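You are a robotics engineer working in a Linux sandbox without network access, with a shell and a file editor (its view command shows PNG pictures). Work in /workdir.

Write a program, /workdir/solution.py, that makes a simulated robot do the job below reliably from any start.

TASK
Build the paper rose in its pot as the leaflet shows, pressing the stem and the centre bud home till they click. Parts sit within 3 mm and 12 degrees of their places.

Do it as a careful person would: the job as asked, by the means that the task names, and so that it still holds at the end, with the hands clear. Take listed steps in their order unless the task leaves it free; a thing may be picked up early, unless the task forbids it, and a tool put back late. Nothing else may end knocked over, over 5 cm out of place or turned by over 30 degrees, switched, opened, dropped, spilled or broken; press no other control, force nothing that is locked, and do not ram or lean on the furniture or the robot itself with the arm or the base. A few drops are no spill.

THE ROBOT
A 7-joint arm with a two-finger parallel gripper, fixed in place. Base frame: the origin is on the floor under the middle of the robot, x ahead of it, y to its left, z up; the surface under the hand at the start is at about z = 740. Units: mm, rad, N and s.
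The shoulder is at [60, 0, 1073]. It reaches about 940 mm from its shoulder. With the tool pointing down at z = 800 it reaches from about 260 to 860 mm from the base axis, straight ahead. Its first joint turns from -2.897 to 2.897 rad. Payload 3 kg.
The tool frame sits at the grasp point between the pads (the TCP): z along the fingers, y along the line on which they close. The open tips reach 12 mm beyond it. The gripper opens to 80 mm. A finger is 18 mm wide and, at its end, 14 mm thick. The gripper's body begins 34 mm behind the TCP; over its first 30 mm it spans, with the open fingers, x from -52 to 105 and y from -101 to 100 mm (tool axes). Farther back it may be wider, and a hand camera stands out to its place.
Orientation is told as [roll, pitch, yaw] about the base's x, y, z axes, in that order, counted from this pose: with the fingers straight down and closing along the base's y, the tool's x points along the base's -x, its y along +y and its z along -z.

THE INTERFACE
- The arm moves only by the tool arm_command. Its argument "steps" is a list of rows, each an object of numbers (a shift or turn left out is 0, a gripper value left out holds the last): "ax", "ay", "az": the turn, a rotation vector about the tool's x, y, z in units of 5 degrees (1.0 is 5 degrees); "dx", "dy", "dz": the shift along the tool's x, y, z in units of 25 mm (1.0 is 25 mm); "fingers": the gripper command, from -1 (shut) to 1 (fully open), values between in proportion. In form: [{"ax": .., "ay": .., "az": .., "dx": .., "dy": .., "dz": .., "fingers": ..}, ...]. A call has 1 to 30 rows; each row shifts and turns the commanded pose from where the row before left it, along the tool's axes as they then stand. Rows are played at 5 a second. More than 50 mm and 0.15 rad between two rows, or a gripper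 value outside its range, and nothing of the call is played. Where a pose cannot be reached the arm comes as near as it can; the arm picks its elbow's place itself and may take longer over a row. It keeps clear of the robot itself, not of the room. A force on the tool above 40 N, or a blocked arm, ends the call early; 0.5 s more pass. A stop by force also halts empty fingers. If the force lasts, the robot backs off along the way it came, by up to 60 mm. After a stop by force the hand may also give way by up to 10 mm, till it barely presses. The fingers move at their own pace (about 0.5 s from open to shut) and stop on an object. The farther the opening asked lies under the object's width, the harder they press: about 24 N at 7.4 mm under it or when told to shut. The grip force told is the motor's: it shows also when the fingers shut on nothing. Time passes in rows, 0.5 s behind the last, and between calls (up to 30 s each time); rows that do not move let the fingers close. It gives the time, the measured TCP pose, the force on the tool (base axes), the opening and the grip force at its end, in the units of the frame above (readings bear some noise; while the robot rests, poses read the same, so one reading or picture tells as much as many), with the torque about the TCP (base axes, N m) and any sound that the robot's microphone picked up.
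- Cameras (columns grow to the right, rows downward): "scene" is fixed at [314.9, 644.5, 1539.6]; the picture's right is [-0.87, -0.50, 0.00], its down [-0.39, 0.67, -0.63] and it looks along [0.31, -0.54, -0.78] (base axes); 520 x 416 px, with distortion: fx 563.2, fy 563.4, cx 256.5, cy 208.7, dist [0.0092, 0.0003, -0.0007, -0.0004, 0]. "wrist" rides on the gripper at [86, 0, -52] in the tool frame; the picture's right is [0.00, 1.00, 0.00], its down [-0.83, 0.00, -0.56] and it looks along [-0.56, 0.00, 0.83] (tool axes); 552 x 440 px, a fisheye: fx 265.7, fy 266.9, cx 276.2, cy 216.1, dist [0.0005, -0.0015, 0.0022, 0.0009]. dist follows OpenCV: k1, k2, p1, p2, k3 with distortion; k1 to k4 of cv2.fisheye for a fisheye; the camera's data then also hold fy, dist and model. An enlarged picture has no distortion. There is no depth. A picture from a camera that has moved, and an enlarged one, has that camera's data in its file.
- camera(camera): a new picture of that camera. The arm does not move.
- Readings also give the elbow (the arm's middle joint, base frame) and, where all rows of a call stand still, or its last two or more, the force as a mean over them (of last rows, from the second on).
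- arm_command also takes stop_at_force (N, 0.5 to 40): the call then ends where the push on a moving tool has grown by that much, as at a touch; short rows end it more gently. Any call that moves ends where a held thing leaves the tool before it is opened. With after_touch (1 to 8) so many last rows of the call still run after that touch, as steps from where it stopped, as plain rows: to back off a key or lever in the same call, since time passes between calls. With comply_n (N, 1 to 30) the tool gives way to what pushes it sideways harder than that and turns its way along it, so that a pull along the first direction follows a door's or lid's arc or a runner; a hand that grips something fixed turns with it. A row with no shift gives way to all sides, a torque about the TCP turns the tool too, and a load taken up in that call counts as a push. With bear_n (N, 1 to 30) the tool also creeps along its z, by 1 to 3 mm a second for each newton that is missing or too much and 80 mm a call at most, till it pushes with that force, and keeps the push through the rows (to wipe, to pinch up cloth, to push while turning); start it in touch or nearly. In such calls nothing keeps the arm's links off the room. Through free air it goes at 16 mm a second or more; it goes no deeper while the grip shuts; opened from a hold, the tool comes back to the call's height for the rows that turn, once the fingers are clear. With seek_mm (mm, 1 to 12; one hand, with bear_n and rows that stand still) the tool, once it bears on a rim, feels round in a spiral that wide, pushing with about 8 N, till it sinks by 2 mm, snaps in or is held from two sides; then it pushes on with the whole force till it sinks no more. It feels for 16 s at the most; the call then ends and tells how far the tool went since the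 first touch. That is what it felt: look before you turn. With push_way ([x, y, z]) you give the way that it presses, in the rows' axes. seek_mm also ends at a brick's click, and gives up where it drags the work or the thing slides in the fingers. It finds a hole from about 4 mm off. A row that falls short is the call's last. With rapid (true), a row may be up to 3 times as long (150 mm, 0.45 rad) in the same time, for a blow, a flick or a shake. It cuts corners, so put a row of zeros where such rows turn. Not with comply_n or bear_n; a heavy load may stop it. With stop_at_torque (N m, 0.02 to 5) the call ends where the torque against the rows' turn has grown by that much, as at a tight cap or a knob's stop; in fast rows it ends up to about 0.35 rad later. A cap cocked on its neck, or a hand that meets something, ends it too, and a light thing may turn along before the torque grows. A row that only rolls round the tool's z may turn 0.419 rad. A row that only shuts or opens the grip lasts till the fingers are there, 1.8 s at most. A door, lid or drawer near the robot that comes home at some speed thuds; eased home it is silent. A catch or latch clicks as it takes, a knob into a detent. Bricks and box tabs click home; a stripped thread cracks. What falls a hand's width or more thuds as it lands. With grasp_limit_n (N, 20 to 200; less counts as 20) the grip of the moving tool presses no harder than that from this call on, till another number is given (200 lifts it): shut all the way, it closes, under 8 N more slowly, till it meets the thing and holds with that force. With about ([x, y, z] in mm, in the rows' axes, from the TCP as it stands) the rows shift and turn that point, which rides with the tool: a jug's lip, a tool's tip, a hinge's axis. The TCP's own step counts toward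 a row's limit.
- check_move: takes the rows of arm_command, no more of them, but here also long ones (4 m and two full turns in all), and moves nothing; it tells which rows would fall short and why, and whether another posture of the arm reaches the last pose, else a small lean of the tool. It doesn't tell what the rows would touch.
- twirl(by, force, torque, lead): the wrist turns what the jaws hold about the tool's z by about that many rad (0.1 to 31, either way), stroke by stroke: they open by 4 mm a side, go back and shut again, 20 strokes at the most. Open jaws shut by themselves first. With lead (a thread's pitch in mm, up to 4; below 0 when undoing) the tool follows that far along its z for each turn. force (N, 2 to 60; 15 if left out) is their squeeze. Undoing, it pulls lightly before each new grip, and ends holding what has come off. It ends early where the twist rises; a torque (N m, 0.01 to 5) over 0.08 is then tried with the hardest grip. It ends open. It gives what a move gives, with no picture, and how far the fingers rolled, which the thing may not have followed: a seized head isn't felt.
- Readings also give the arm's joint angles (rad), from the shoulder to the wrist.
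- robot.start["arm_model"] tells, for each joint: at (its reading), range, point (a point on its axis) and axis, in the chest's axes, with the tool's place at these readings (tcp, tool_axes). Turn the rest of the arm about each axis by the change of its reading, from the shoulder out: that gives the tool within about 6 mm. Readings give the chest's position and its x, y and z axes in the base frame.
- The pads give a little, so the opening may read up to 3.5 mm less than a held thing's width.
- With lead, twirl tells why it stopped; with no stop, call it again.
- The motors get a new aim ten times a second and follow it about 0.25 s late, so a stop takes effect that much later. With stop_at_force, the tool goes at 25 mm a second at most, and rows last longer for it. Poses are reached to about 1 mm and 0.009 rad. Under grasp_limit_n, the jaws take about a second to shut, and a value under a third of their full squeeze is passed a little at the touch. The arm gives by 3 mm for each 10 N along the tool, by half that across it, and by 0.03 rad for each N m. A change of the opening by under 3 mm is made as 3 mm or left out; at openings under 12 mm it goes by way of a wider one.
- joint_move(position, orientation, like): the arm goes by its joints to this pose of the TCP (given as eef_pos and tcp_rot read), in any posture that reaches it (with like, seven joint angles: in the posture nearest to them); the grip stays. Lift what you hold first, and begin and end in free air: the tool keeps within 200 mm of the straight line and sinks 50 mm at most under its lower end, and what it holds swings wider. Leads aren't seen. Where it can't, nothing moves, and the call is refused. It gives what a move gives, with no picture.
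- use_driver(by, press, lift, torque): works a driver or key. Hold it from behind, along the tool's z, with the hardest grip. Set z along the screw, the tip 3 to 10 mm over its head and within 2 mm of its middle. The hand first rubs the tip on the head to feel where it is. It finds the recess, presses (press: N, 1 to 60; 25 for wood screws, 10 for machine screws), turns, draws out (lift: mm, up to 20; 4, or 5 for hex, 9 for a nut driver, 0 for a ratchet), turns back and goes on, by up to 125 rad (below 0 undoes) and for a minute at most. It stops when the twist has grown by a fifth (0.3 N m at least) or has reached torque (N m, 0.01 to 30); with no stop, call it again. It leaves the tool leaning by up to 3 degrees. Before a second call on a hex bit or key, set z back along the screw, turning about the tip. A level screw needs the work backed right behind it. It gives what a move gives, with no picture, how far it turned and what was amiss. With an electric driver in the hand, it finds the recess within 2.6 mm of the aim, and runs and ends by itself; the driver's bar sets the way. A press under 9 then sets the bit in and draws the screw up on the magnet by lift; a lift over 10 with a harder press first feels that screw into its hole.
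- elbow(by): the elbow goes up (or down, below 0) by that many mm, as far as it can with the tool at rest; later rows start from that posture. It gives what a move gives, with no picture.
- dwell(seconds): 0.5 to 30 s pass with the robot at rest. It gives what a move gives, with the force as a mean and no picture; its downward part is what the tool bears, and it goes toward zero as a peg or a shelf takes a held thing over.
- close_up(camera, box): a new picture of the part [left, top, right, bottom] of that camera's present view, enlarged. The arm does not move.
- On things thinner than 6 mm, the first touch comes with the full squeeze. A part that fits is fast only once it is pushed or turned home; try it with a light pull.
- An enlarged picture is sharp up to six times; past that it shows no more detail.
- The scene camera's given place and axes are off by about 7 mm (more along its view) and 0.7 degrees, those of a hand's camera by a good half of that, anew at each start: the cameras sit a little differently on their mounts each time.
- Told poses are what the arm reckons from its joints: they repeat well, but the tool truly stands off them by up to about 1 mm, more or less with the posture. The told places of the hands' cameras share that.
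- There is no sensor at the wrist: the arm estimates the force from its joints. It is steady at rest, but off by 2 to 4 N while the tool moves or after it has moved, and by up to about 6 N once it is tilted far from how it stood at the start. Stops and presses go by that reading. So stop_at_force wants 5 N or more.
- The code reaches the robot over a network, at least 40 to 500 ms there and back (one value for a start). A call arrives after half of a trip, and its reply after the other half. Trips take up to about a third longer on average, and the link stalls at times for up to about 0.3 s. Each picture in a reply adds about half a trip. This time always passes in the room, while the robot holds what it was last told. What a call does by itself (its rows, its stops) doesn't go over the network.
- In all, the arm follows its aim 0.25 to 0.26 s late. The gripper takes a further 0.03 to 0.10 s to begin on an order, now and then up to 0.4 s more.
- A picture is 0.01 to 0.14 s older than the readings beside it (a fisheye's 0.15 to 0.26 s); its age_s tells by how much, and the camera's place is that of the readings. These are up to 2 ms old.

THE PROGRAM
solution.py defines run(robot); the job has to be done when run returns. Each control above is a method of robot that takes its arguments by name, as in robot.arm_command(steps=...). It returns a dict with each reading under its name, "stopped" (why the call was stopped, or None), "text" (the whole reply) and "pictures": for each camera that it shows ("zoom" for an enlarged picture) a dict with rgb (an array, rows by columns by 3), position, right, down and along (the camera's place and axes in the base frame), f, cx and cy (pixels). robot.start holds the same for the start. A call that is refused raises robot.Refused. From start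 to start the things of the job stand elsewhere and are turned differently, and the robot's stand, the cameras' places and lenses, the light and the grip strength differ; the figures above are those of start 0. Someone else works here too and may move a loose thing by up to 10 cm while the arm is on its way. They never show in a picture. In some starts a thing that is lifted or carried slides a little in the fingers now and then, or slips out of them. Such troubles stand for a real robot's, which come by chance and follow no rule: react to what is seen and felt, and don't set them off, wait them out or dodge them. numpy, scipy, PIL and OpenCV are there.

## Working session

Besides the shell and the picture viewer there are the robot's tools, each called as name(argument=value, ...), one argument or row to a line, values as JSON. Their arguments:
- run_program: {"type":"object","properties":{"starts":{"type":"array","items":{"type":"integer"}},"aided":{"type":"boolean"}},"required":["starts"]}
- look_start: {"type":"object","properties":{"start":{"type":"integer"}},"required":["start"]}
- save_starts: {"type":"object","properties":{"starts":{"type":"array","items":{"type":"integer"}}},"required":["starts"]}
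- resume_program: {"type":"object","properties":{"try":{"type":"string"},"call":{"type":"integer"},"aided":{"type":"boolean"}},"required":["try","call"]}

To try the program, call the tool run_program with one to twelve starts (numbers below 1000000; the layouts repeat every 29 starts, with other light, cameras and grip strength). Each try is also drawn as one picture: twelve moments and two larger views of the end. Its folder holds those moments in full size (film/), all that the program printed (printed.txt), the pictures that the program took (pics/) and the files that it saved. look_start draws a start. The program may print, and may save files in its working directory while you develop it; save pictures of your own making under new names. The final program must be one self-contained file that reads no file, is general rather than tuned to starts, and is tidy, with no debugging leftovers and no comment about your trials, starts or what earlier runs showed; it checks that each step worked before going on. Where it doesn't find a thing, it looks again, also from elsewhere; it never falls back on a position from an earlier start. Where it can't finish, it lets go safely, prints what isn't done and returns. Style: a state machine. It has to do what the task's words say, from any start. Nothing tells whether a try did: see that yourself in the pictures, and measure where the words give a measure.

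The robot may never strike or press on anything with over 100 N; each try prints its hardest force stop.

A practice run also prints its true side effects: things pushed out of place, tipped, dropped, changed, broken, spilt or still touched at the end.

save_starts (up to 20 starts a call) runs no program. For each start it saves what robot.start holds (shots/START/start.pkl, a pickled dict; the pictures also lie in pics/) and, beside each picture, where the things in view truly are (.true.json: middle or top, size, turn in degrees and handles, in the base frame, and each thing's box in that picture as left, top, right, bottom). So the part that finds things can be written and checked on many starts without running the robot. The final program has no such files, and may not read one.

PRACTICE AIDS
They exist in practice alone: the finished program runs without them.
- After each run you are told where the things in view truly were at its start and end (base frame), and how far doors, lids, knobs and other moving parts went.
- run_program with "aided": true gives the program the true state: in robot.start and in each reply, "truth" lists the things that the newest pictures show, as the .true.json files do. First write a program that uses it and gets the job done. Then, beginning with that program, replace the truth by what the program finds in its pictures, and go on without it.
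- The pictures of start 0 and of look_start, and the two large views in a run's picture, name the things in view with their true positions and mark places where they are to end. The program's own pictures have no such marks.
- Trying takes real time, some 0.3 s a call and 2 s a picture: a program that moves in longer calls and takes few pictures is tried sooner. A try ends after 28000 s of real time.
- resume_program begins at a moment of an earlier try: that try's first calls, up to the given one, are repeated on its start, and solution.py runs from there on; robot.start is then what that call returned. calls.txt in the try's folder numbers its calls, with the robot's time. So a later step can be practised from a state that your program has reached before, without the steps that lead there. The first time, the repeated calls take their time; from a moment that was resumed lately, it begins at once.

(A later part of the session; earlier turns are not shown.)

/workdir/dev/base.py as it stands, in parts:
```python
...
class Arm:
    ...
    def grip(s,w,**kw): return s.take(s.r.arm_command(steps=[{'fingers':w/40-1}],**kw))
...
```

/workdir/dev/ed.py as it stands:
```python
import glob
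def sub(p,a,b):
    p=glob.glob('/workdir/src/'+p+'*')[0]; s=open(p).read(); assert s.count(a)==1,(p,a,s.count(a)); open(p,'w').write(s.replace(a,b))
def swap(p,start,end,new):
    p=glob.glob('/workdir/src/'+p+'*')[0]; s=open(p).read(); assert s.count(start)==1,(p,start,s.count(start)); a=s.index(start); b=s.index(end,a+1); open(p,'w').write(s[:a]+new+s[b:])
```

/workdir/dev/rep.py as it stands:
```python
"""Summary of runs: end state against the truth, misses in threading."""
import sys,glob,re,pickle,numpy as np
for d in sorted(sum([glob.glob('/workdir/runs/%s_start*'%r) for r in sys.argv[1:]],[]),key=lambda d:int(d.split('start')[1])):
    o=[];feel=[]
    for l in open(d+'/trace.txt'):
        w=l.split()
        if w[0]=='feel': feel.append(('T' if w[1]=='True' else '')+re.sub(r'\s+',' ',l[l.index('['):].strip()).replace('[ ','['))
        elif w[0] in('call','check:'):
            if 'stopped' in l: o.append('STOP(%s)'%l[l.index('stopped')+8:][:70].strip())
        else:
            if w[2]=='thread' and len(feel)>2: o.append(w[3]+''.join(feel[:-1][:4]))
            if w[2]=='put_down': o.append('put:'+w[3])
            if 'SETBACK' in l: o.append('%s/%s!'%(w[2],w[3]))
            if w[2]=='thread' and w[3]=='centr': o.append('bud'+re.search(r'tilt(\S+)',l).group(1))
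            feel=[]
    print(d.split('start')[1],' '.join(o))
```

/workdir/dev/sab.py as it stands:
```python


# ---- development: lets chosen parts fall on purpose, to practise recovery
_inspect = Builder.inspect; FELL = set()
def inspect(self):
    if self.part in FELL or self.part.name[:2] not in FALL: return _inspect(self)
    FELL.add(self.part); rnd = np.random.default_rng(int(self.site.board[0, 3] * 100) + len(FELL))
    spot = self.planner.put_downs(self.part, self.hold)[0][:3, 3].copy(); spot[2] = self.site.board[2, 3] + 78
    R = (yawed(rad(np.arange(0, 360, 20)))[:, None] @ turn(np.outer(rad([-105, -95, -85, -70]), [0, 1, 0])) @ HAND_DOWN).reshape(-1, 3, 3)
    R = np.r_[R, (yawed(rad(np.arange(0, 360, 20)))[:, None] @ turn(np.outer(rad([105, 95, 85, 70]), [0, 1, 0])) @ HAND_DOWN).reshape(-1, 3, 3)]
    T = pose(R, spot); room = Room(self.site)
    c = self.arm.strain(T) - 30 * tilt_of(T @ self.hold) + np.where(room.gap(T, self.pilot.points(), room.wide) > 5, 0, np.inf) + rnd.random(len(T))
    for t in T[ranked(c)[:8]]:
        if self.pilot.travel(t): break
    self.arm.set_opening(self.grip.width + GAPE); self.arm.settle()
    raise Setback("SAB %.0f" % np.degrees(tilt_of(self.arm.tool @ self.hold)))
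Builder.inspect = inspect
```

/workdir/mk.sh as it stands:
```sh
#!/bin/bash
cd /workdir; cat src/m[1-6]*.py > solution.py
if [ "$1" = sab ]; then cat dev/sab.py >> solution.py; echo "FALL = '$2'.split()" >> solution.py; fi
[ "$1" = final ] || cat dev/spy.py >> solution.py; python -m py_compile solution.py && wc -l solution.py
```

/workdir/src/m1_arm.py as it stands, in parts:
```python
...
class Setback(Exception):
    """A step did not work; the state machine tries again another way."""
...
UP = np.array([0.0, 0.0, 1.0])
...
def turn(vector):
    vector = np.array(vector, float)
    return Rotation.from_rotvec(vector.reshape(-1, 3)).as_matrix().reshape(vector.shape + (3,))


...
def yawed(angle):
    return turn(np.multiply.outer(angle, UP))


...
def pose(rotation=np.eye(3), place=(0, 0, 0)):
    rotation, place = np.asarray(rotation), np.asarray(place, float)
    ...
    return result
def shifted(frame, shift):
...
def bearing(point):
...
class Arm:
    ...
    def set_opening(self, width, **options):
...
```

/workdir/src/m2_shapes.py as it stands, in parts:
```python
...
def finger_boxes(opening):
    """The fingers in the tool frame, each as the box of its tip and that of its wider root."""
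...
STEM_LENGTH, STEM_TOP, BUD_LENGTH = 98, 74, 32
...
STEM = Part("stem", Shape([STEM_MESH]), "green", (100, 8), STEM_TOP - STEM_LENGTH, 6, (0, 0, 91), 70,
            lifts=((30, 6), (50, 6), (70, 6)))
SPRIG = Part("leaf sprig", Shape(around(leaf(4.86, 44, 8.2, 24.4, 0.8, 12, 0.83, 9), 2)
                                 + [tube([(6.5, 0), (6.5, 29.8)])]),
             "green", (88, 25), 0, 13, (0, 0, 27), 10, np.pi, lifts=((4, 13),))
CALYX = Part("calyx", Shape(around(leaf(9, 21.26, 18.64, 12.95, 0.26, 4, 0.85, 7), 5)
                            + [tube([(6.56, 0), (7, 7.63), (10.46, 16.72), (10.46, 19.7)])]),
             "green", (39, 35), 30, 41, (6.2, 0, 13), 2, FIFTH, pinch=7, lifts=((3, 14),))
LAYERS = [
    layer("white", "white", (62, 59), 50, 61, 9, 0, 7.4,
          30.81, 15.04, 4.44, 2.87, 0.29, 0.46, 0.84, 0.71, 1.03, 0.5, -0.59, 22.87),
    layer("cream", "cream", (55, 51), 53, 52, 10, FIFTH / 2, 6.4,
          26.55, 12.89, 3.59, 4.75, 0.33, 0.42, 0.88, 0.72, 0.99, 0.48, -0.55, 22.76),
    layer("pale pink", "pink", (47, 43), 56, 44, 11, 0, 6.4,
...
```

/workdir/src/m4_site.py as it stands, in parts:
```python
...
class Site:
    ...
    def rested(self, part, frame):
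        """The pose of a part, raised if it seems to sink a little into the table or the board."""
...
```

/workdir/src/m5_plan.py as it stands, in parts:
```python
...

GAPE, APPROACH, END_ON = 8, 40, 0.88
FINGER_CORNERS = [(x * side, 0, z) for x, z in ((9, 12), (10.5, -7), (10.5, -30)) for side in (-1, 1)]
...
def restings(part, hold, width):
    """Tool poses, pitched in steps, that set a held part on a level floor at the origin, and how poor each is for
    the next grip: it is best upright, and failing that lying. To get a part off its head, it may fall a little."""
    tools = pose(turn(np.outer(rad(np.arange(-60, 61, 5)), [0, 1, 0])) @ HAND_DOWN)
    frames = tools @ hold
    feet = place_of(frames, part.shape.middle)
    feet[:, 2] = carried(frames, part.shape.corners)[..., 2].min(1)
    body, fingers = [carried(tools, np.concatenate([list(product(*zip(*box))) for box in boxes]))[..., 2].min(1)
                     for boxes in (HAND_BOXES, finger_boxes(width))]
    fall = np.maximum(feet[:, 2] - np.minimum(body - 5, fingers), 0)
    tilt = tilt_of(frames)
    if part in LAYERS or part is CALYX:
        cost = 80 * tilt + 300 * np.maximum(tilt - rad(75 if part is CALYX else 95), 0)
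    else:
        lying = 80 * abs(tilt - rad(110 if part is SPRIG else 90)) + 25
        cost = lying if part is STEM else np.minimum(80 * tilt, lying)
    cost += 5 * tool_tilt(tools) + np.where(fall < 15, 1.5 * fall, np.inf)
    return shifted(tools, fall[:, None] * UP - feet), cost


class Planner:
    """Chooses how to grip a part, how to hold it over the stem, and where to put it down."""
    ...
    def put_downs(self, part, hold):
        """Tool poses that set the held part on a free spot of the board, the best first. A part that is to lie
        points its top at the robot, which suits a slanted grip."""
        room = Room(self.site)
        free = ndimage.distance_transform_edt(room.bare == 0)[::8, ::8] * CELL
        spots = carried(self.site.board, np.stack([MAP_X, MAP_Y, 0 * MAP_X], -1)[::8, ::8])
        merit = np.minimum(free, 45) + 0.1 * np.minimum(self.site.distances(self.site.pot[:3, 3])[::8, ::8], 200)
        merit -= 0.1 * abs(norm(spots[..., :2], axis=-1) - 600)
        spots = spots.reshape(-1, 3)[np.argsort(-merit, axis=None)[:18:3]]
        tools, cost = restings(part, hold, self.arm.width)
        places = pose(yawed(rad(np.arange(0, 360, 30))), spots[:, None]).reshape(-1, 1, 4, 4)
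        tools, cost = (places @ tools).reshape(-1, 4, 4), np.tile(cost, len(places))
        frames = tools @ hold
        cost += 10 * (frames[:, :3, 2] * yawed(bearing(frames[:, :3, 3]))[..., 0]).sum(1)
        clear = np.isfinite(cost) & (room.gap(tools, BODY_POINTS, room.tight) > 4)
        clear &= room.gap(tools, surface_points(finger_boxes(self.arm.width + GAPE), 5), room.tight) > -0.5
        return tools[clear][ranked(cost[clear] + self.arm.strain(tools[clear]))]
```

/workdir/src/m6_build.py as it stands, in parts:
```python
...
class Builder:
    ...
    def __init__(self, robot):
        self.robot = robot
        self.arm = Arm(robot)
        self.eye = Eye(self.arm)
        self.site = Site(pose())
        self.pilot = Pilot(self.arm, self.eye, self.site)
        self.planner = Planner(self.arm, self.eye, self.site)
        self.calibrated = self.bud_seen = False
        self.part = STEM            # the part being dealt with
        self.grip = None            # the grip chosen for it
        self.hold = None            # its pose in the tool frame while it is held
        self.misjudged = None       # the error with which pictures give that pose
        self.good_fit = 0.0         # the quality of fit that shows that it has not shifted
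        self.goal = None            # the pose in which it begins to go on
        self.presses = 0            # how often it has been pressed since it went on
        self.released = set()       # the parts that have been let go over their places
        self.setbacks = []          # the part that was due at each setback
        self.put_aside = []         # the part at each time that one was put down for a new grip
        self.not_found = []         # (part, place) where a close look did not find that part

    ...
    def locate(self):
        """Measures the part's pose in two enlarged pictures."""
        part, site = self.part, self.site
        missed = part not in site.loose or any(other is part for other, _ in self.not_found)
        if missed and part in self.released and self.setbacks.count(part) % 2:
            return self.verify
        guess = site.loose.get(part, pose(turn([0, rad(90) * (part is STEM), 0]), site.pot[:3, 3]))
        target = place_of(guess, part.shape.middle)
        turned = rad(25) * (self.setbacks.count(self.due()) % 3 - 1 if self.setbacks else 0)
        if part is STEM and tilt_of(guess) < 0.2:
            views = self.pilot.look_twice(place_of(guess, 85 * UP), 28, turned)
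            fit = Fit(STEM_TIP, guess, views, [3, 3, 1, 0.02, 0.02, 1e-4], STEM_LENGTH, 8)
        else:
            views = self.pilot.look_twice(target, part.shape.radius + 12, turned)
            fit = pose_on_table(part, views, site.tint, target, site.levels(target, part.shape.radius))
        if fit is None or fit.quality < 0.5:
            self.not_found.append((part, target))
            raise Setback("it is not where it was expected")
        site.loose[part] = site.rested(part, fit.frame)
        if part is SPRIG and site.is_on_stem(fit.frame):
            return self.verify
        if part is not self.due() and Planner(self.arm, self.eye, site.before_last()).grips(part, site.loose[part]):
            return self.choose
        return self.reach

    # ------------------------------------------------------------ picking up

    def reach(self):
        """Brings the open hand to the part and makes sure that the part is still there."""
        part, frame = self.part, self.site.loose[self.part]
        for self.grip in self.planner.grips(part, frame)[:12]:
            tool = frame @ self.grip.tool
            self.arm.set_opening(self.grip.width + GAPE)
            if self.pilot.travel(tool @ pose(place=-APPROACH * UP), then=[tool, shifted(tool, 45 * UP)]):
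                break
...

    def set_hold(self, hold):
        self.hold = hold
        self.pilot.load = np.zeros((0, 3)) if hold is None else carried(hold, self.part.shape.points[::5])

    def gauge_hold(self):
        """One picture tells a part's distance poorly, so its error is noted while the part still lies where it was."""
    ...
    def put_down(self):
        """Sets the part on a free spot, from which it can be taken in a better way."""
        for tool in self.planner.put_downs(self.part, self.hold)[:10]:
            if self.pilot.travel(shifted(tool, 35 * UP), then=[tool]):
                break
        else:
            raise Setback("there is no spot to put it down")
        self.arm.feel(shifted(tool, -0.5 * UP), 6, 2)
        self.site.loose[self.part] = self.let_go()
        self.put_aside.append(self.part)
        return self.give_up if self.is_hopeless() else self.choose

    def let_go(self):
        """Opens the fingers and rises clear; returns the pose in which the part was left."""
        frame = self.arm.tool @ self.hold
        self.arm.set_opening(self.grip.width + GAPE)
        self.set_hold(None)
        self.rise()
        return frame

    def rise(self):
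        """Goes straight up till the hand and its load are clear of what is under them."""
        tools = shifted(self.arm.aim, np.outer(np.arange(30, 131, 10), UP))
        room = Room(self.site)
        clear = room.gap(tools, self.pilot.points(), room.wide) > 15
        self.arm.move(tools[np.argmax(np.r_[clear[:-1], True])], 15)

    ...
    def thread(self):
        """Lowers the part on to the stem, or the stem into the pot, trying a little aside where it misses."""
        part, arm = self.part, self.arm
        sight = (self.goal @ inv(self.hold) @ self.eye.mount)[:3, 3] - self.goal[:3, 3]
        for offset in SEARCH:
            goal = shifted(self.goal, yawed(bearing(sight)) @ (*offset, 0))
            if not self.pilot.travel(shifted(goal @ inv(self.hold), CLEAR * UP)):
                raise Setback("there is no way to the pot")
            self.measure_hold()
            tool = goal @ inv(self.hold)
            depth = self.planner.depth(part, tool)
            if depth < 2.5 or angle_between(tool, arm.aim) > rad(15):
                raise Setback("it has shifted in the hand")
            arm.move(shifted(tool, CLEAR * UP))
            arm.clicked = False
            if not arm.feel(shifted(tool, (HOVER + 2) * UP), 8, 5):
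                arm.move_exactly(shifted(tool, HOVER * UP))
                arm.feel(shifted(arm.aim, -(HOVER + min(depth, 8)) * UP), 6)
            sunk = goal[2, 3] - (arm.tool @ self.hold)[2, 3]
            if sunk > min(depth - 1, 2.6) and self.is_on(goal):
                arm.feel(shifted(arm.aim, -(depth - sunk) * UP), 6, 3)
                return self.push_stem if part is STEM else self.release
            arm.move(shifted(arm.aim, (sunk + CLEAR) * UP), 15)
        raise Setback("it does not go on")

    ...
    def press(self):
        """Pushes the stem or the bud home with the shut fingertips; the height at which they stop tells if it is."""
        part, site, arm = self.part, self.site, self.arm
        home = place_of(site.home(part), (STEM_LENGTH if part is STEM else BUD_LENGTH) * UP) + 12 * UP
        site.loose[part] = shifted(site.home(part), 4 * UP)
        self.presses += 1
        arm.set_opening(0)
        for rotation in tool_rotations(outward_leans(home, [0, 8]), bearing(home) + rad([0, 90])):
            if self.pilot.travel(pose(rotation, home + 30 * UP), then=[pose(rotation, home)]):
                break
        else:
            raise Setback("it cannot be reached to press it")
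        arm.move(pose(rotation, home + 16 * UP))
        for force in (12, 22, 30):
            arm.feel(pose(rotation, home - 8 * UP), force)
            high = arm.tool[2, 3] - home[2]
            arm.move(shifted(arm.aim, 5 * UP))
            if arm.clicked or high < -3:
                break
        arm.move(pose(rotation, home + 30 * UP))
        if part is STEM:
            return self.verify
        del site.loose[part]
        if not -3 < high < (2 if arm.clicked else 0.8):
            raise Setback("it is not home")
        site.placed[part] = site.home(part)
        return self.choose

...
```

```bash
cd /workdir/dev; cat > e5.py <<'EOF'
from ed import *
sub('m5','''    if part in LAYERS or part is CALYX:
        cost = 80 * tilt + 300 * np.maximum(tilt - rad(75 if part is CALYX else 95), 0)
    else:
        lying = 80 * abs(tilt - rad(110 if part is SPRIG else 90)) + 25
        cost = lying if part is STEM else np.minimum(80 * tilt, lying)
''','''    if part.period:
        cost = 80 * tilt + 300 * np.maximum(tilt - rad(75 if part is CALYX else 95), 0)
    else:
        lying = 80 * abs(tilt - rad(90)) + 25
        cost = lying if part is STEM else np.minimum(80 * tilt, lying)
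''')
sub('m5','GAPE, APPROACH, END_ON = 8, 40, 0.88','''GAPE, WIDE_GAPE = 8, 24     # how much wider than a grip the fingers open: as a rule, and over a free spot
APPROACH = 40               # the length of the straight way in to a grip
END_ON = 0.88               # see Planner.end_on''')
sub('m5','''finger_boxes(self.arm.width + GAPE), 5), room.tight) > -0.5''','''finger_boxes(self.arm.width + WIDE_GAPE), 5), room.tight) > -0.5''')
sub('m6','''        self.site.loose[self.part] = self.let_go()
        self.put_aside''','''        self.site.loose[self.part] = self.let_go(WIDE_GAPE)
        self.put_aside''')
swap('m6','''    def let_go(self):''','''    def rise(self):''','''    def let_go(self, gape=GAPE):
        """Opens the fingers and rises clear; returns the pose in which the part was left."""
        self.arm.set_opening(self.grip.width + gape)
        self.set_hold(None)
        self.rise()
        return self.left

''')
sub('m6','''    def set_hold(self, hold):
        self.hold = hold
''','''    def set_hold(self, hold):
        if hold is None and self.hold is not None:
            self.left = self.arm.tool @ self.hold
        self.hold = hold
''')
sub('m6','''        self.misjudged = None ''','''        self.left = pose()          # the pose in which a part last left the hand
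        self.misjudged = None ''')
sub('m6','''        site.loose[part] = site.rested(part, fit.frame)
''','''        site.loose[part] = site.rested(part, self.foot_first(fit.frame) if part is STEM else fit.frame)
''')
sub('m6','''    # ------------------------------------------------------------ picking up
''','''    def foot_first(self, frame):
        """The stem's ends look alike: its foot is the lower one, or the one nearer to where the foot left the hand."""
        ends = frame, frame @ pose(turn([np.pi, 0, 0]), STEM_LENGTH * UP)
        return min(ends, key=lambda end: norm((end - self.left)[:2, 3]) + 2 * end[2, 3])

    # ------------------------------------------------------------ picking up
''')
sub('m6','''            goal = shifted(self.goal, yawed(bearing(sight)) @ (*offset, 0))''','''            goal = shifted(self.goal, yawed(bearing(sight)) @ (*offset, 0) * (2 if part is STEM else 1))''')
sub('m6','''        if not -3 < high < (2 if arm.clicked else 0.8):
            raise Setback("it is not home")
''','''        if not (arm.clicked and -3 < high < 2):
            raise Setback("it has not clicked home")
''')
EOF
python e5.py; ../mk.sh
```

```text
1965 solution.py
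```

run_program(
  starts=[23,24,25,26,36,31,40,41],
  aided=true,
)

```text
start 23: the program ran to its end; ended at 806 s after 619 calls; force stops 0; side effects: none; picture: runs/032_start23/film.png
truly, at the start (base frame, mm): leaf sprig middle [661.0, 417.0, 764.0], turned 0.0 degrees; green calyx middle [539.0, 387.0, 759.0], turned 135.0 degrees; white petal layer middle [481.0, 65.0, 751.0], turned -142.0 degrees; cream petal layer middle [637.0, 315.0, 760.0], turned 78.0 degrees; pale pink petal layer middle [613.0, 232.0, 760.0], turned -15.0 degrees; deep pink petal layer middle [560.0, -68.0, 760.0], turned 35.0 degrees; red petal layer middle [779.0, -41.0, 760.0], turned 126.0 degrees; rose stem middle [737.0, 245.0, 798.0], turned -90.0 degrees; centre bud middle [633.0, 155.0, 757.0], turned -65.0 degrees
truly, at the end (base frame, mm): leaf sprig middle [707.0, 140.0, 814.0], turned -89.0 degrees; green calyx middle [709.0, 140.0, 839.0], turned -18.0 degrees; white petal layer middle [707.0, 141.0, 860.0], turned 55.0 degrees; cream petal layer middle [707.0, 140.0, 863.0], turned -17.0 degrees; pale pink petal layer middle [707.0, 140.0, 866.0], turned -90.0 degrees; deep pink petal layer middle [707.0, 140.0, 869.0], turned 54.0 degrees; red petal layer middle [707.0, 140.0, 872.0], turned 126.0 degrees; centre bud middle [707.0, 140.0, 880.0], turned -121.0 degrees; plaster-filled flower pot middle [707.0, 140.0, 774.0], turned -90.0 degrees; rose project board middle [667.0, 140.0, 754.0], turned -90.0 degrees; rose leaflet middle [955.0, 113.0, 873.0], turned -93.0 degrees
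The rose is built.

start 24: the program ran to its end; ended at 693 s after 673 calls; force stops 0; side effects: none; picture: runs/032_start24/film.png
truly, at the start (base frame, mm): leaf sprig middle [484.0, 478.0, 764.0], turned 9.0 degrees; green calyx middle [651.0, 394.0, 759.0], turned 62.0 degrees; white petal layer middle [690.0, 482.0, 760.0], turned 67.0 degrees; cream petal layer middle [308.0, 726.0, 760.0], turned -72.0 degrees; pale pink petal layer middle [679.0, 331.0, 760.0], turned -141.0 degrees; deep pink petal layer middle [552.0, 396.0, 760.0], turned -142.0 degrees; red petal layer middle [395.0, 716.0, 760.0], turned -127.0 degrees; rose stem middle [489.0, 694.0, 798.0], turned -45.0 degrees; centre bud middle [447.0, 584.0, 757.0], turned 170.0 degrees
truly, at the end (base frame, mm): leaf sprig middle [542.0, 599.0, 814.0], turned -45.0 degrees; green calyx middle [542.0, 601.0, 839.0], turned 100.0 degrees; white petal layer middle [542.0, 599.0, 860.0], turned 27.0 degrees; cream petal layer middle [542.0, 599.0, 863.0], turned 171.0 degrees; pale pink petal layer middle [542.0, 599.0, 866.0], turned -46.0 degrees; deep pink petal layer middle [542.0, 599.0, 869.0], turned 171.0 degrees; red petal layer middle [542.0, 599.0, 872.0], turned -117.0 degrees; centre bud middle [542.0, 599.0, 880.0], turned -105.0 degrees; plaster-filled flower pot middle [542.0, 599.0, 774.0], turned -45.0 degrees; rose project board middle [514.0, 571.0, 754.0], turned -45.0 degrees; rose leaflet middle [759.0, 722.0, 873.0], turned -51.0 degrees
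leaf sprig: it has shifted in the hand; The rose is built.

start 25: the program ran to its end; ended at 733 s after 604 calls; force stops 0; side effects: none; picture: runs/032_start25/film.png
truly, at the start (base frame, mm): leaf sprig middle [707.0, 373.0, 764.0], turned 41.0 degrees; green calyx middle [495.0, 264.0, 759.0], turned -2.0 degrees; white petal layer middle [705.0, -138.0, 760.0], turned -146.0 degrees; cream petal layer middle [605.0, 298.0, 760.0], turned -79.0 degrees; pale pink petal layer middle [705.0, -6.0, 760.0], turned 16.0 degrees; deep pink petal layer middle [539.0, -99.0, 760.0], turned -57.0 degrees; red petal layer middle [541.0, 328.0, 760.0], turned -134.0 degrees; rose stem middle [687.0, 245.0, 798.0], turned -90.0 degrees; centre bud middle [564.0, 166.0, 757.0], turned 32.0 degrees
truly, at the end (base frame, mm): leaf sprig middle [657.0, 140.0, 814.0], turned 87.0 degrees; green calyx middle [659.0, 139.0, 839.0], turned -17.0 degrees; white petal layer middle [657.0, 140.0, 860.0], turned -90.0 degrees; cream petal layer middle [657.0, 140.0, 863.0], turned -16.0 degrees; pale pink petal layer middle [657.0, 140.0, 866.0], turned 54.0 degrees; deep pink petal layer middle [657.0, 140.0, 869.0], turned -90.0 degrees; red petal layer middle [657.0, 140.0, 872.0], turned -163.0 degrees; centre bud middle [657.0, 140.0, 880.0], turned -148.0 degrees; plaster-filled flower pot middle [657.0, 140.0, 774.0], turned -90.0 degrees; rose project board middle [617.0, 140.0, 754.0], turned -90.0 degrees; rose leaflet middle [905.0, 95.0, 873.0], turned -86.0 degrees
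The rose is built.

start 26: the program ran to its end; ended at 946 s after 762 calls; force stops 0; side effects: none; picture: runs/032_start26/film.png
truly, at the start (base frame, mm): leaf sprig middle [269.0, 786.0, 764.0], turned -14.0 degrees; green calyx middle [378.0, 716.0, 759.0], turned 161.0 degrees; white petal layer middle [530.0, 464.0, 760.0], turned 7.0 degrees; cream petal layer middle [246.0, 609.0, 751.0], turned 32.0 degrees; pale pink petal layer middle [403.0, 440.0, 751.0], turned -168.0 degrees; deep pink petal layer middle [554.0, 598.0, 760.0], turned 179.0 degrees; red petal layer middle [681.0, 469.0, 760.0], turned -9.0 degrees; rose stem middle [419.0, 765.0, 798.0], turned -45.0 degrees; centre bud middle [395.0, 609.0, 757.0], turned 71.0 degrees; rose project board middle [443.0, 641.0, 754.0], turned -45.0 degrees
truly, at the end (base frame, mm): leaf sprig middle [472.0, 670.0, 814.0], turned -45.0 degrees; green calyx middle [471.0, 667.0, 839.0], turned -114.0 degrees; white petal layer middle [472.0, 669.0, 860.0], turned 101.0 degrees; cream petal layer middle [472.0, 670.0, 863.0], turned 30.0 degrees; pale pink petal layer middle [472.0, 670.0, 866.0], turned -116.0 degrees; deep pink petal layer middle [472.0, 670.0, 869.0], turned 99.0 degrees; red petal layer middle [472.0, 669.0, 872.0], turned 97.0 degrees; centre bud middle [472.0, 670.0, 880.0], turned -123.0 degrees; plaster-filled flower pot middle [472.0, 670.0, 774.0], turned -45.0 degrees; rose project board middle [444.0, 641.0, 754.0], turned -45.0 degrees; rose leaflet middle [643.0, 820.0, 873.0], turned -41.0 degrees
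calyx: it has moved; pale pink: a move ended early: stopped in row 3:; The rose is built.

start 36: the program ran to its end; ended at 820 s after 660 calls; force stops 0; side effects: none; picture: runs/032_start36/film.png
truly, at the start (base frame, mm): leaf sprig middle [766.0, 333.0, 764.0], turned -60.0 degrees; green calyx middle [591.0, 124.0, 759.0], turned -22.0 degrees; white petal layer middle [711.0, -130.0, 760.0], turned -168.0 degrees; cream petal layer middle [575.0, 246.0, 760.0], turned 144.0 degrees; pale pink petal layer middle [558.0, -142.0, 760.0], turned 114.0 degrees; deep pink petal layer middle [663.0, -43.0, 760.0], turned 67.0 degrees; red petal layer middle [545.0, -204.0, 760.0], turned 146.0 degrees; rose stem middle [737.0, 145.0, 798.0], turned -90.0 degrees; centre bud middle [629.0, 26.0, 757.0], turned 28.0 degrees
truly, at the end (base frame, mm): leaf sprig middle [707.0, 40.0, 814.0], turned 89.0 degrees; green calyx middle [708.0, 40.0, 839.0], turned -18.0 degrees; white petal layer middle [707.0, 40.0, 860.0], turned 124.0 degrees; cream petal layer middle [707.0, 40.0, 863.0], turned -18.0 degrees; pale pink petal layer middle [707.0, 40.0, 866.0], turned -162.0 degrees; deep pink petal layer middle [707.0, 40.0, 869.0], turned -19.0 degrees; red petal layer middle [707.0, 40.0, 872.0], turned -91.0 degrees; centre bud middle [707.0, 40.0, 880.0], turned 0.0 degrees; plaster-filled flower pot middle [707.0, 40.0, 774.0], turned -90.0 degrees; rose project board middle [667.0, 40.0, 754.0], turned -90.0 degrees; rose leaflet middle [944.0, 42.0, 873.0], turned -88.0 degrees
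The rose is built.

start 31: the program ran to its end; ended at 813 s after 735 calls; force stops 0; side effects: none; picture: runs/032_start31/film.png
truly, at the start (base frame, mm): leaf sprig middle [158.0, 723.0, 764.0], turned -41.0 degrees; green calyx middle [307.0, 783.0, 759.0], turned 87.0 degrees; white petal layer middle [431.0, 404.0, 760.0], turned 47.0 degrees; cream petal layer middle [259.0, 706.0, 760.0], turned -150.0 degrees; pale pink petal layer middle [525.0, 344.0, 760.0], turned 42.0 degrees; deep pink petal layer middle [499.0, 514.0, 760.0], turned -48.0 degrees; red petal layer middle [327.0, 582.0, 760.0], turned -86.0 degrees; rose stem middle [383.0, 730.0, 798.0], turned -45.0 degrees; centre bud middle [399.0, 696.0, 757.0], turned -97.0 degrees; rose project board middle [408.0, 606.0, 754.0], turned -45.0 degrees; plaster-filled flower pot middle [436.0, 634.0, 774.0], turned -45.0 degrees
truly, at the end (base frame, mm): leaf sprig middle [437.0, 634.0, 814.0], turned -45.0 degrees; green calyx middle [438.0, 632.0, 839.0], turned -45.0 degrees; white petal layer middle [436.0, 634.0, 860.0], turned 99.0 degrees; cream petal layer middle [437.0, 634.0, 863.0], turned 171.0 degrees; pale pink petal layer middle [436.0, 634.0, 866.0], turned -116.0 degrees; deep pink petal layer middle [436.0, 634.0, 869.0], turned -118.0 degrees; red petal layer middle [437.0, 634.0, 872.0], turned 171.0 degrees; centre bud middle [436.0, 634.0, 880.0], turned -66.0 degrees; plaster-filled flower pot middle [436.0, 634.0, 774.0], turned -45.0 degrees; rose project board middle [408.0, 606.0, 754.0], turned -45.0 degrees; rose leaflet middle [619.0, 761.0, 873.0], turned -47.0 degrees
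pale pink: a move ended early: stopped in row 6:; The rose is built.

start 40: the program ran to its end; ended at 808 s after 642 calls; force stops 0; side effects: none; picture: runs/032_start40/film.png
truly, at the start (base frame, mm): leaf sprig middle [593.0, 198.0, 764.0], turned -46.0 degrees; green calyx middle [591.0, -52.0, 759.0], turned -173.0 degrees; white petal layer middle [714.0, -151.0, 760.0], turned -170.0 degrees; cream petal layer middle [579.0, 301.0, 757.0], turned -79.0 degrees; pale pink petal layer middle [825.0, -8.0, 760.0], turned 81.0 degrees; deep pink petal layer middle [525.0, -39.0, 751.0], turned 109.0 degrees; red petal layer middle [820.0, 190.0, 760.0], turned 27.0 degrees; rose stem middle [787.0, 195.0, 798.0], turned -90.0 degrees; centre bud middle [691.0, 42.0, 757.0], turned 5.0 degrees; rose project board middle [717.0, 90.0, 754.0], turned -90.0 degrees; plaster-filled flower pot middle [757.0, 90.0, 774.0], turned -90.0 degrees
truly, at the end (base frame, mm): leaf sprig middle [757.0, 90.0, 814.0], turned -89.0 degrees; green calyx middle [758.0, 91.0, 839.0], turned 54.0 degrees; white petal layer middle [757.0, 90.0, 860.0], turned -167.0 degrees; cream petal layer middle [757.0, 90.0, 863.0], turned 125.0 degrees; pale pink petal layer middle [757.0, 90.0, 866.0], turned 126.0 degrees; deep pink petal layer middle [757.0, 90.0, 869.0], turned 128.0 degrees; red petal layer middle [757.0, 90.0, 872.0], turned -17.0 degrees; centre bud middle [757.0, 90.0, 880.0], turned 3.0 degrees; plaster-filled flower pot middle [757.0, 90.0, 774.0], turned -90.0 degrees; rose project board middle [717.0, 90.0, 754.0], turned -90.0 degrees; rose leaflet middle [997.0, 86.0, 873.0], turned -91.0 degrees
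centre bud: it has moved; The rose is built.

start 41: the program ran to its end; ended at 786 s after 698 calls; force stops 0; side effects: none; picture: runs/032_start41/film.png
truly, at the start (base frame, mm): leaf sprig middle [863.0, 351.0, 764.0], turned 38.0 degrees; green calyx middle [759.0, 52.0, 759.0], turned -68.0 degrees; white petal layer middle [629.0, -86.0, 757.0], turned -125.0 degrees; cream petal layer middle [701.0, 404.0, 760.0], turned -32.0 degrees; pale pink petal layer middle [652.0, 114.0, 760.0], turned 159.0 degrees; deep pink petal layer middle [591.0, 30.0, 751.0], turned 91.0 degrees; red petal layer middle [825.0, -116.0, 760.0], turned -170.0 degrees; rose stem middle [837.0, 245.0, 798.0], turned -90.0 degrees; centre bud middle [703.0, 157.0, 757.0], turned 116.0 degrees; plaster-filled flower pot middle [807.0, 140.0, 774.0], turned -90.0 degrees; rose project board middle [767.0, 140.0, 754.0], turned -90.0 degrees
truly, at the end (base frame, mm): leaf sprig middle [808.0, 140.0, 814.0], turned 90.0 degrees; green calyx middle [807.0, 138.0, 839.0], turned -90.0 degrees; white petal layer middle [807.0, 140.0, 860.0], turned -21.0 degrees; cream petal layer middle [807.0, 140.0, 863.0], turned -162.0 degrees; pale pink petal layer middle [807.0, 140.0, 866.0], turned -19.0 degrees; deep pink petal layer middle [808.0, 140.0, 869.0], turned 127.0 degrees; red petal layer middle [807.0, 140.0, 872.0], turned 126.0 degrees; centre bud middle [807.0, 140.0, 880.0], turned -135.0 degrees; plaster-filled flower pot middle [807.0, 140.0, 774.0], turned -90.0 degrees; rose project board middle [767.0, 140.0, 754.0], turned -90.0 degrees; rose leaflet middle [1043.0, 132.0, 873.0], turned -85.0 degrees
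The rose is built.
```

```bash
cd /workdir; python dev/rep.py 032 | sed 's/ [a-z]*\[[^]]*\]\[[^]]*\]//g; s/STOP(in row 2.: the force on the tool changed by as much as was asked; the)//' | cut -c1-400; for r in 032_start26 032_start31 029_start7; do echo == $r; grep -v "feel\|survey\|recover" runs/$r/trace.txt | sed -n '/locate pale/,/verify pale/p' | cut -c1-150; done; echo; for p in white cream pale deep red calyx; do echo $p $(grep -h " inspect $p" runs/03[12]_*/trace.txt runs/029_*/trace.txt | grep -v SAB| grep -o " w[0-9.]*/[0-9]*" | tr -d ' w' | head -24); done
```

```text
23 bud-48 
24 thread/leaf! put:centr bud-59 
25 bud-79 
26  reach/calyx! STOP(in row 3: the held thing left the tool; the commanded pose is now the) grasp/pale! put:centr bud-59
31 put:centr[0. 0.1 6.1][1.9 0.4 -7.9] cream[0.6 0.1 6.1]T[-0.2 0.1 -0.6][1.4 0.2 5.4][1.2 0.4 -7.9] STOP(in row 6: the held thing left the tool; the commanded pose is now the) aim/pale![0.9 0.3 5.6][0.9 0.1 -7.2] bud-61 
36 put:centr bud-2 
40  reach/centr! bud-46 STOP(in row 24: the force on the tool changed by as much as was asked; the)
41 white[0.5 -0.3 6.1]T[-0.2 0.6 -1.8][1.4 -0.2 6.1]T[1.9 -0. -2. ] red[0.5 -0.3 6.4]T[-0.1 0. -0.8][1.1 -0.4 5.8][1.6 0.4 -4.8] put:centr bud-59 
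== 032_start26
442 t559 locate pale  cpu1.9 w60.2/0 tilt+0 [pal q0.83 0.0,1.5,-0.3 13,4,21] 
451 t568 reach pale  cpu1.3 w52.3/0 tilt-6 [pal q0.84 0.2,0.0,-0.2 -0,0,-0] 
      call 464 {} z808.5 ['stopped in row 3: the held thing left the tool; the commanded pose is now the measured one']
457 t578 grasp pale  cpu0.2 w37.4/0 tilt-6 [pal q0.69 0.4,1.1,0.2 0,0,-0] SETBACK a move ended early: stopped in row 3: the held thing left the tool; 
478 t605 locate pale  cpu1.5 w37.4/0 tilt-0 [pal q0.82 -0.1,0.0,0.9 -0,-0,2] 
487 t612 reach pale  cpu1.0 w51.5/0 tilt-5 [pal q0.83 0.0,-0.2,-0.0 0,-0,-0] 
492 t626 grasp pale  cpu0.2 w41.4/13 tilt-5 [pal q0.71 -0.4,0.3,-0.1 -0,0,0] 
504 t628 inspect pale  cpu0.2 w41.4/13 tilt-5 [pal q0.68 -0.4,0.2,-0.1 -1,0,-0] 
506 t638 aim pale  cpu0.9 w41.4/12 tilt-5 [tip q0.94 -0.0,-0.0,0.0 -0,0,-0] 
514 t653 thread pale  cpu0.6 w41.4/12 tilt-5 [pal q0.71 0.2,0.0,-0.1 -0,0,0] [pal q0.73 -1.3,0.4,0.7 -0,-0,1] 
526 t656 release pale  cpu0.0 w52.4/0 tilt-5  
528 t662 verify pale  cpu0.8 w52.4/0 tilt+0 [pal q0.79 -0.1,-0.2,-0.3 0,-0,-0] 
== 032_start31
415 t469 locate pale  cpu1.5 w59.7/0 tilt+0 [pal q0.83 -1.2,1.6,2.0 -0,-0,-12] 
424 t481 reach pale  cpu1.0 w51.8/0 tilt+1 [pal q0.81 0.7,0.1,-0.2 -0,0,-1] 
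432 t492 grasp pale  cpu0.2 w41.1/20 tilt+1 [pal q0.69 -0.1,0.8,-0.3 1,0,0] 
441 t493 inspect pale  cpu0.2 w41.1/20 tilt+1 [pal q0.71 -0.3,0.4,-0.2 0,0,0] 
      call 444 {} z939.4 ['heard: thud', 'stopped in row 6: the held thing left the tool; the commanded pose is now the measured one']
443 t496 aim pale  cpu0.4 w36.5/0 tilt+1  SETBACK a move ended early: stopped in row 6: the held thing left the tool; the commanded pose is now the me
460 t522 locate pale  cpu1.5 w36.5/0 tilt+0 [pal q0.82 -1.2,1.5,2.1 0,-0,6] 
468 t534 reach pale  cpu1.1 w52.5/0 tilt+1 [pal q0.80 0.8,0.5,-0.1 -1,1,-1] 
476 t547 grasp pale  cpu0.3 w41.0/20 tilt+1 [pal q0.72 0.1,0.8,-0.2 -0,1,0] 
488 t548 inspect pale  cpu0.3 w41.0/20 tilt+1 [pal q0.71 -0.3,0.9,0.0 0,1,0] 
490 t562 aim pale  cpu0.9 w41.0/20 tilt+0 [tip q0.91 0.4,-0.6,-0.0 -0,-0,0] 
500 t574 thread pale  cpu0.6 w41.0/20 tilt+1 [pal q0.71 -0.3,-0.3,0.2 0,-0,-0] [pal q0.72 -1.6,0.5,1.2 -0,-0,0] 
512 t576 release pale  cpu0.1 w52.0/0 tilt+1  
514 t582 verify pale  cpu0.7 w52.0/0 tilt+0 [pal q0.84 0.2,-0.4,-0.2 -0,-0,0] 
== 029_start7
371 t444 locate pale  cpu1.5 w60.0/0 tilt-0 [pal q0.80 0.2,1.2,1.4 -0,-0,23] 
380 t452 reach pale  cpu1.1 w51.6/0 tilt-0 [pal q0.17 -3.0,1.4,-0.2 -0,0,1] SETBACK it has moved
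399 t476 locate pale  cpu1.6 w51.6/0 tilt+0 [pal q0.79 -0.9,0.7,1.6 1,9,-18] 
408 t486 reach pale  cpu1.2 w51.6/0 tilt+0 [pal q0.86 -0.3,-0.2,0.2 0,0,1] 
415 t495 grasp pale  cpu0.3 w40.8/16 tilt+0 [pal q0.70 -0.4,0.4,0.9 0,1,-1] 
422 t496 inspect pale  cpu0.2 w40.8/16 tilt+0 [pal q0.70 0.1,0.4,0.1 -1,0,1] 
      call 425 {} z947.0 ['heard: thud', 'stopped in row 6: the held thing left the tool; the commanded pose is now the measured one']
424 t499 aim pale  cpu0.5 w38.0/0 tilt+1  SETBACK a move ended early: stopped in row 6: the held thing left the tool; the commanded pose is now the me
440 t524 locate pale  cpu1.6 w38.0/0 tilt-0 [pal q0.82 0.3,0.3,1.9 -0,-0,-1] 
449 t533 reach pale  cpu1.1 w52.0/0 tilt+0 [pal q0.85 -0.1,-0.4,0.1 1,0,0] 
455 t547 grasp pale  cpu0.3 w40.8/16 tilt+0 [pal q0.70 0.2,0.5,0.5 0,1,-1] 
466 t548 inspect pale  cpu0.3 w40.8/16 tilt+0 [pal q0.69 -0.3,0.2,0.5 -1,0,0] 
468 t559 aim pale  cpu0.6 w40.2/14 tilt+1 [tip q0.92 -0.2,0.1,0.2 -0,0,0] 
477 t579 thread pale  cpu0.7 w40.2/14 tilt+1 [pal q0.70 -0.3,0.2,0.4 0,-0,-9] [pal q0.73 -0.7,-0.3,0.3 -0,-0,-0] 
494 t581 release pale  cpu0.0 w52.2/0 tilt+1  
496 t587 verify pale  cpu0.5 w52.2/0 tilt+0 [pal q0.81 -0.1,0.0,-0.3 -0,0,-0] 

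white 56.9/18 56.8/18 56.6/18 57.8/11 56.9/16 57.8/12 58.1/12 56.2/15 57.8/13 57.0/19 56.5/13 57.5/17 57.0/12 56.4/16 56.8/12 56.9/16 56.5/11 56.3/16 56.0/15
cream 47.8/15 49.4/17 48.6/8 48.4/12 49.5/12 49.5/11 49.0/18 49.3/12 47.7/18 49.4/13 48.5/14 49.6/13 48.3/14 48.9/17 48.6/11 48.4/13 49.2/14 48.6/18 49.0/16
pale 41.1/20 40.3/13 41.5/9 41.3/15 40.8/9 41.0/8 40.9/18 41.4/13 41.1/20 41.0/20 41.4/13 41.0/15 41.3/14 41.0/18 40.7/13 40.6/11 41.1/14 40.2/15 40.8/16 40.8/16
deep 32.2/19 32.6/14 33.7/12 33.1/17 33.2/10 32.8/9 32.3/16 32.9/13 33.1/18 33.4/13 32.5/14 32.6/10 33.1/18 33.2/14 33.1/16 33.3/14 32.2/19 33.2/18
red 24.7/20 24.3/16 25.5/12 25.0/16 24.8/11 25.4/11 25.0/18 25.1/13 24.3/21 24.6/14 25.0/18 24.6/13 24.5/19 24.6/14 24.6/15 24.8/16 24.8/17 24.4/17 24.4/17 24.4/18 24.4/18 24.4/17 24.4/17
calyx 38.7/19 14.4/19 38.7/19 34.0/0 39.1/14 38.4/12 39.1/13 39.1/14 15.2/17 14.4/16 38.6/16 39.0/13 39.0/13 38.5/18 38.9/16 38.6/21 38.6/20 38.8/18 38.7/18 38.6/17 38.7/19 38.7/19 38.7/18 38.7/19
```

```bash
cd /workdir; ls; cat mk.sh; wc -l src/*.py; ls runs 2>/dev/null | tail -5
```

```text
__pycache__
dev
mk.sh
pics
runs
shots
solution.py
src
start0
summ.py
#!/bin/bash
cd /workdir; cat src/m[1-6]*.py > solution.py
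if [ "$1" = sab ]; then cat dev/sab.py >> solution.py; echo "FALL = '$2'.split()" >> solution.py; fi
[ "$1" = final ] || cat dev/spy.py >> solution.py; python -m py_compile solution.py && wc -l solution.py
  345 src/m1_arm.py
  174 src/m2_shapes.py
  233 src/m3_fit.py
  347 src/m4_site.py
  336 src/m5_plan.py
  473 src/m6_build.py
 1908 total
032_start26
032_start31
032_start36
032_start40
032_start41
```

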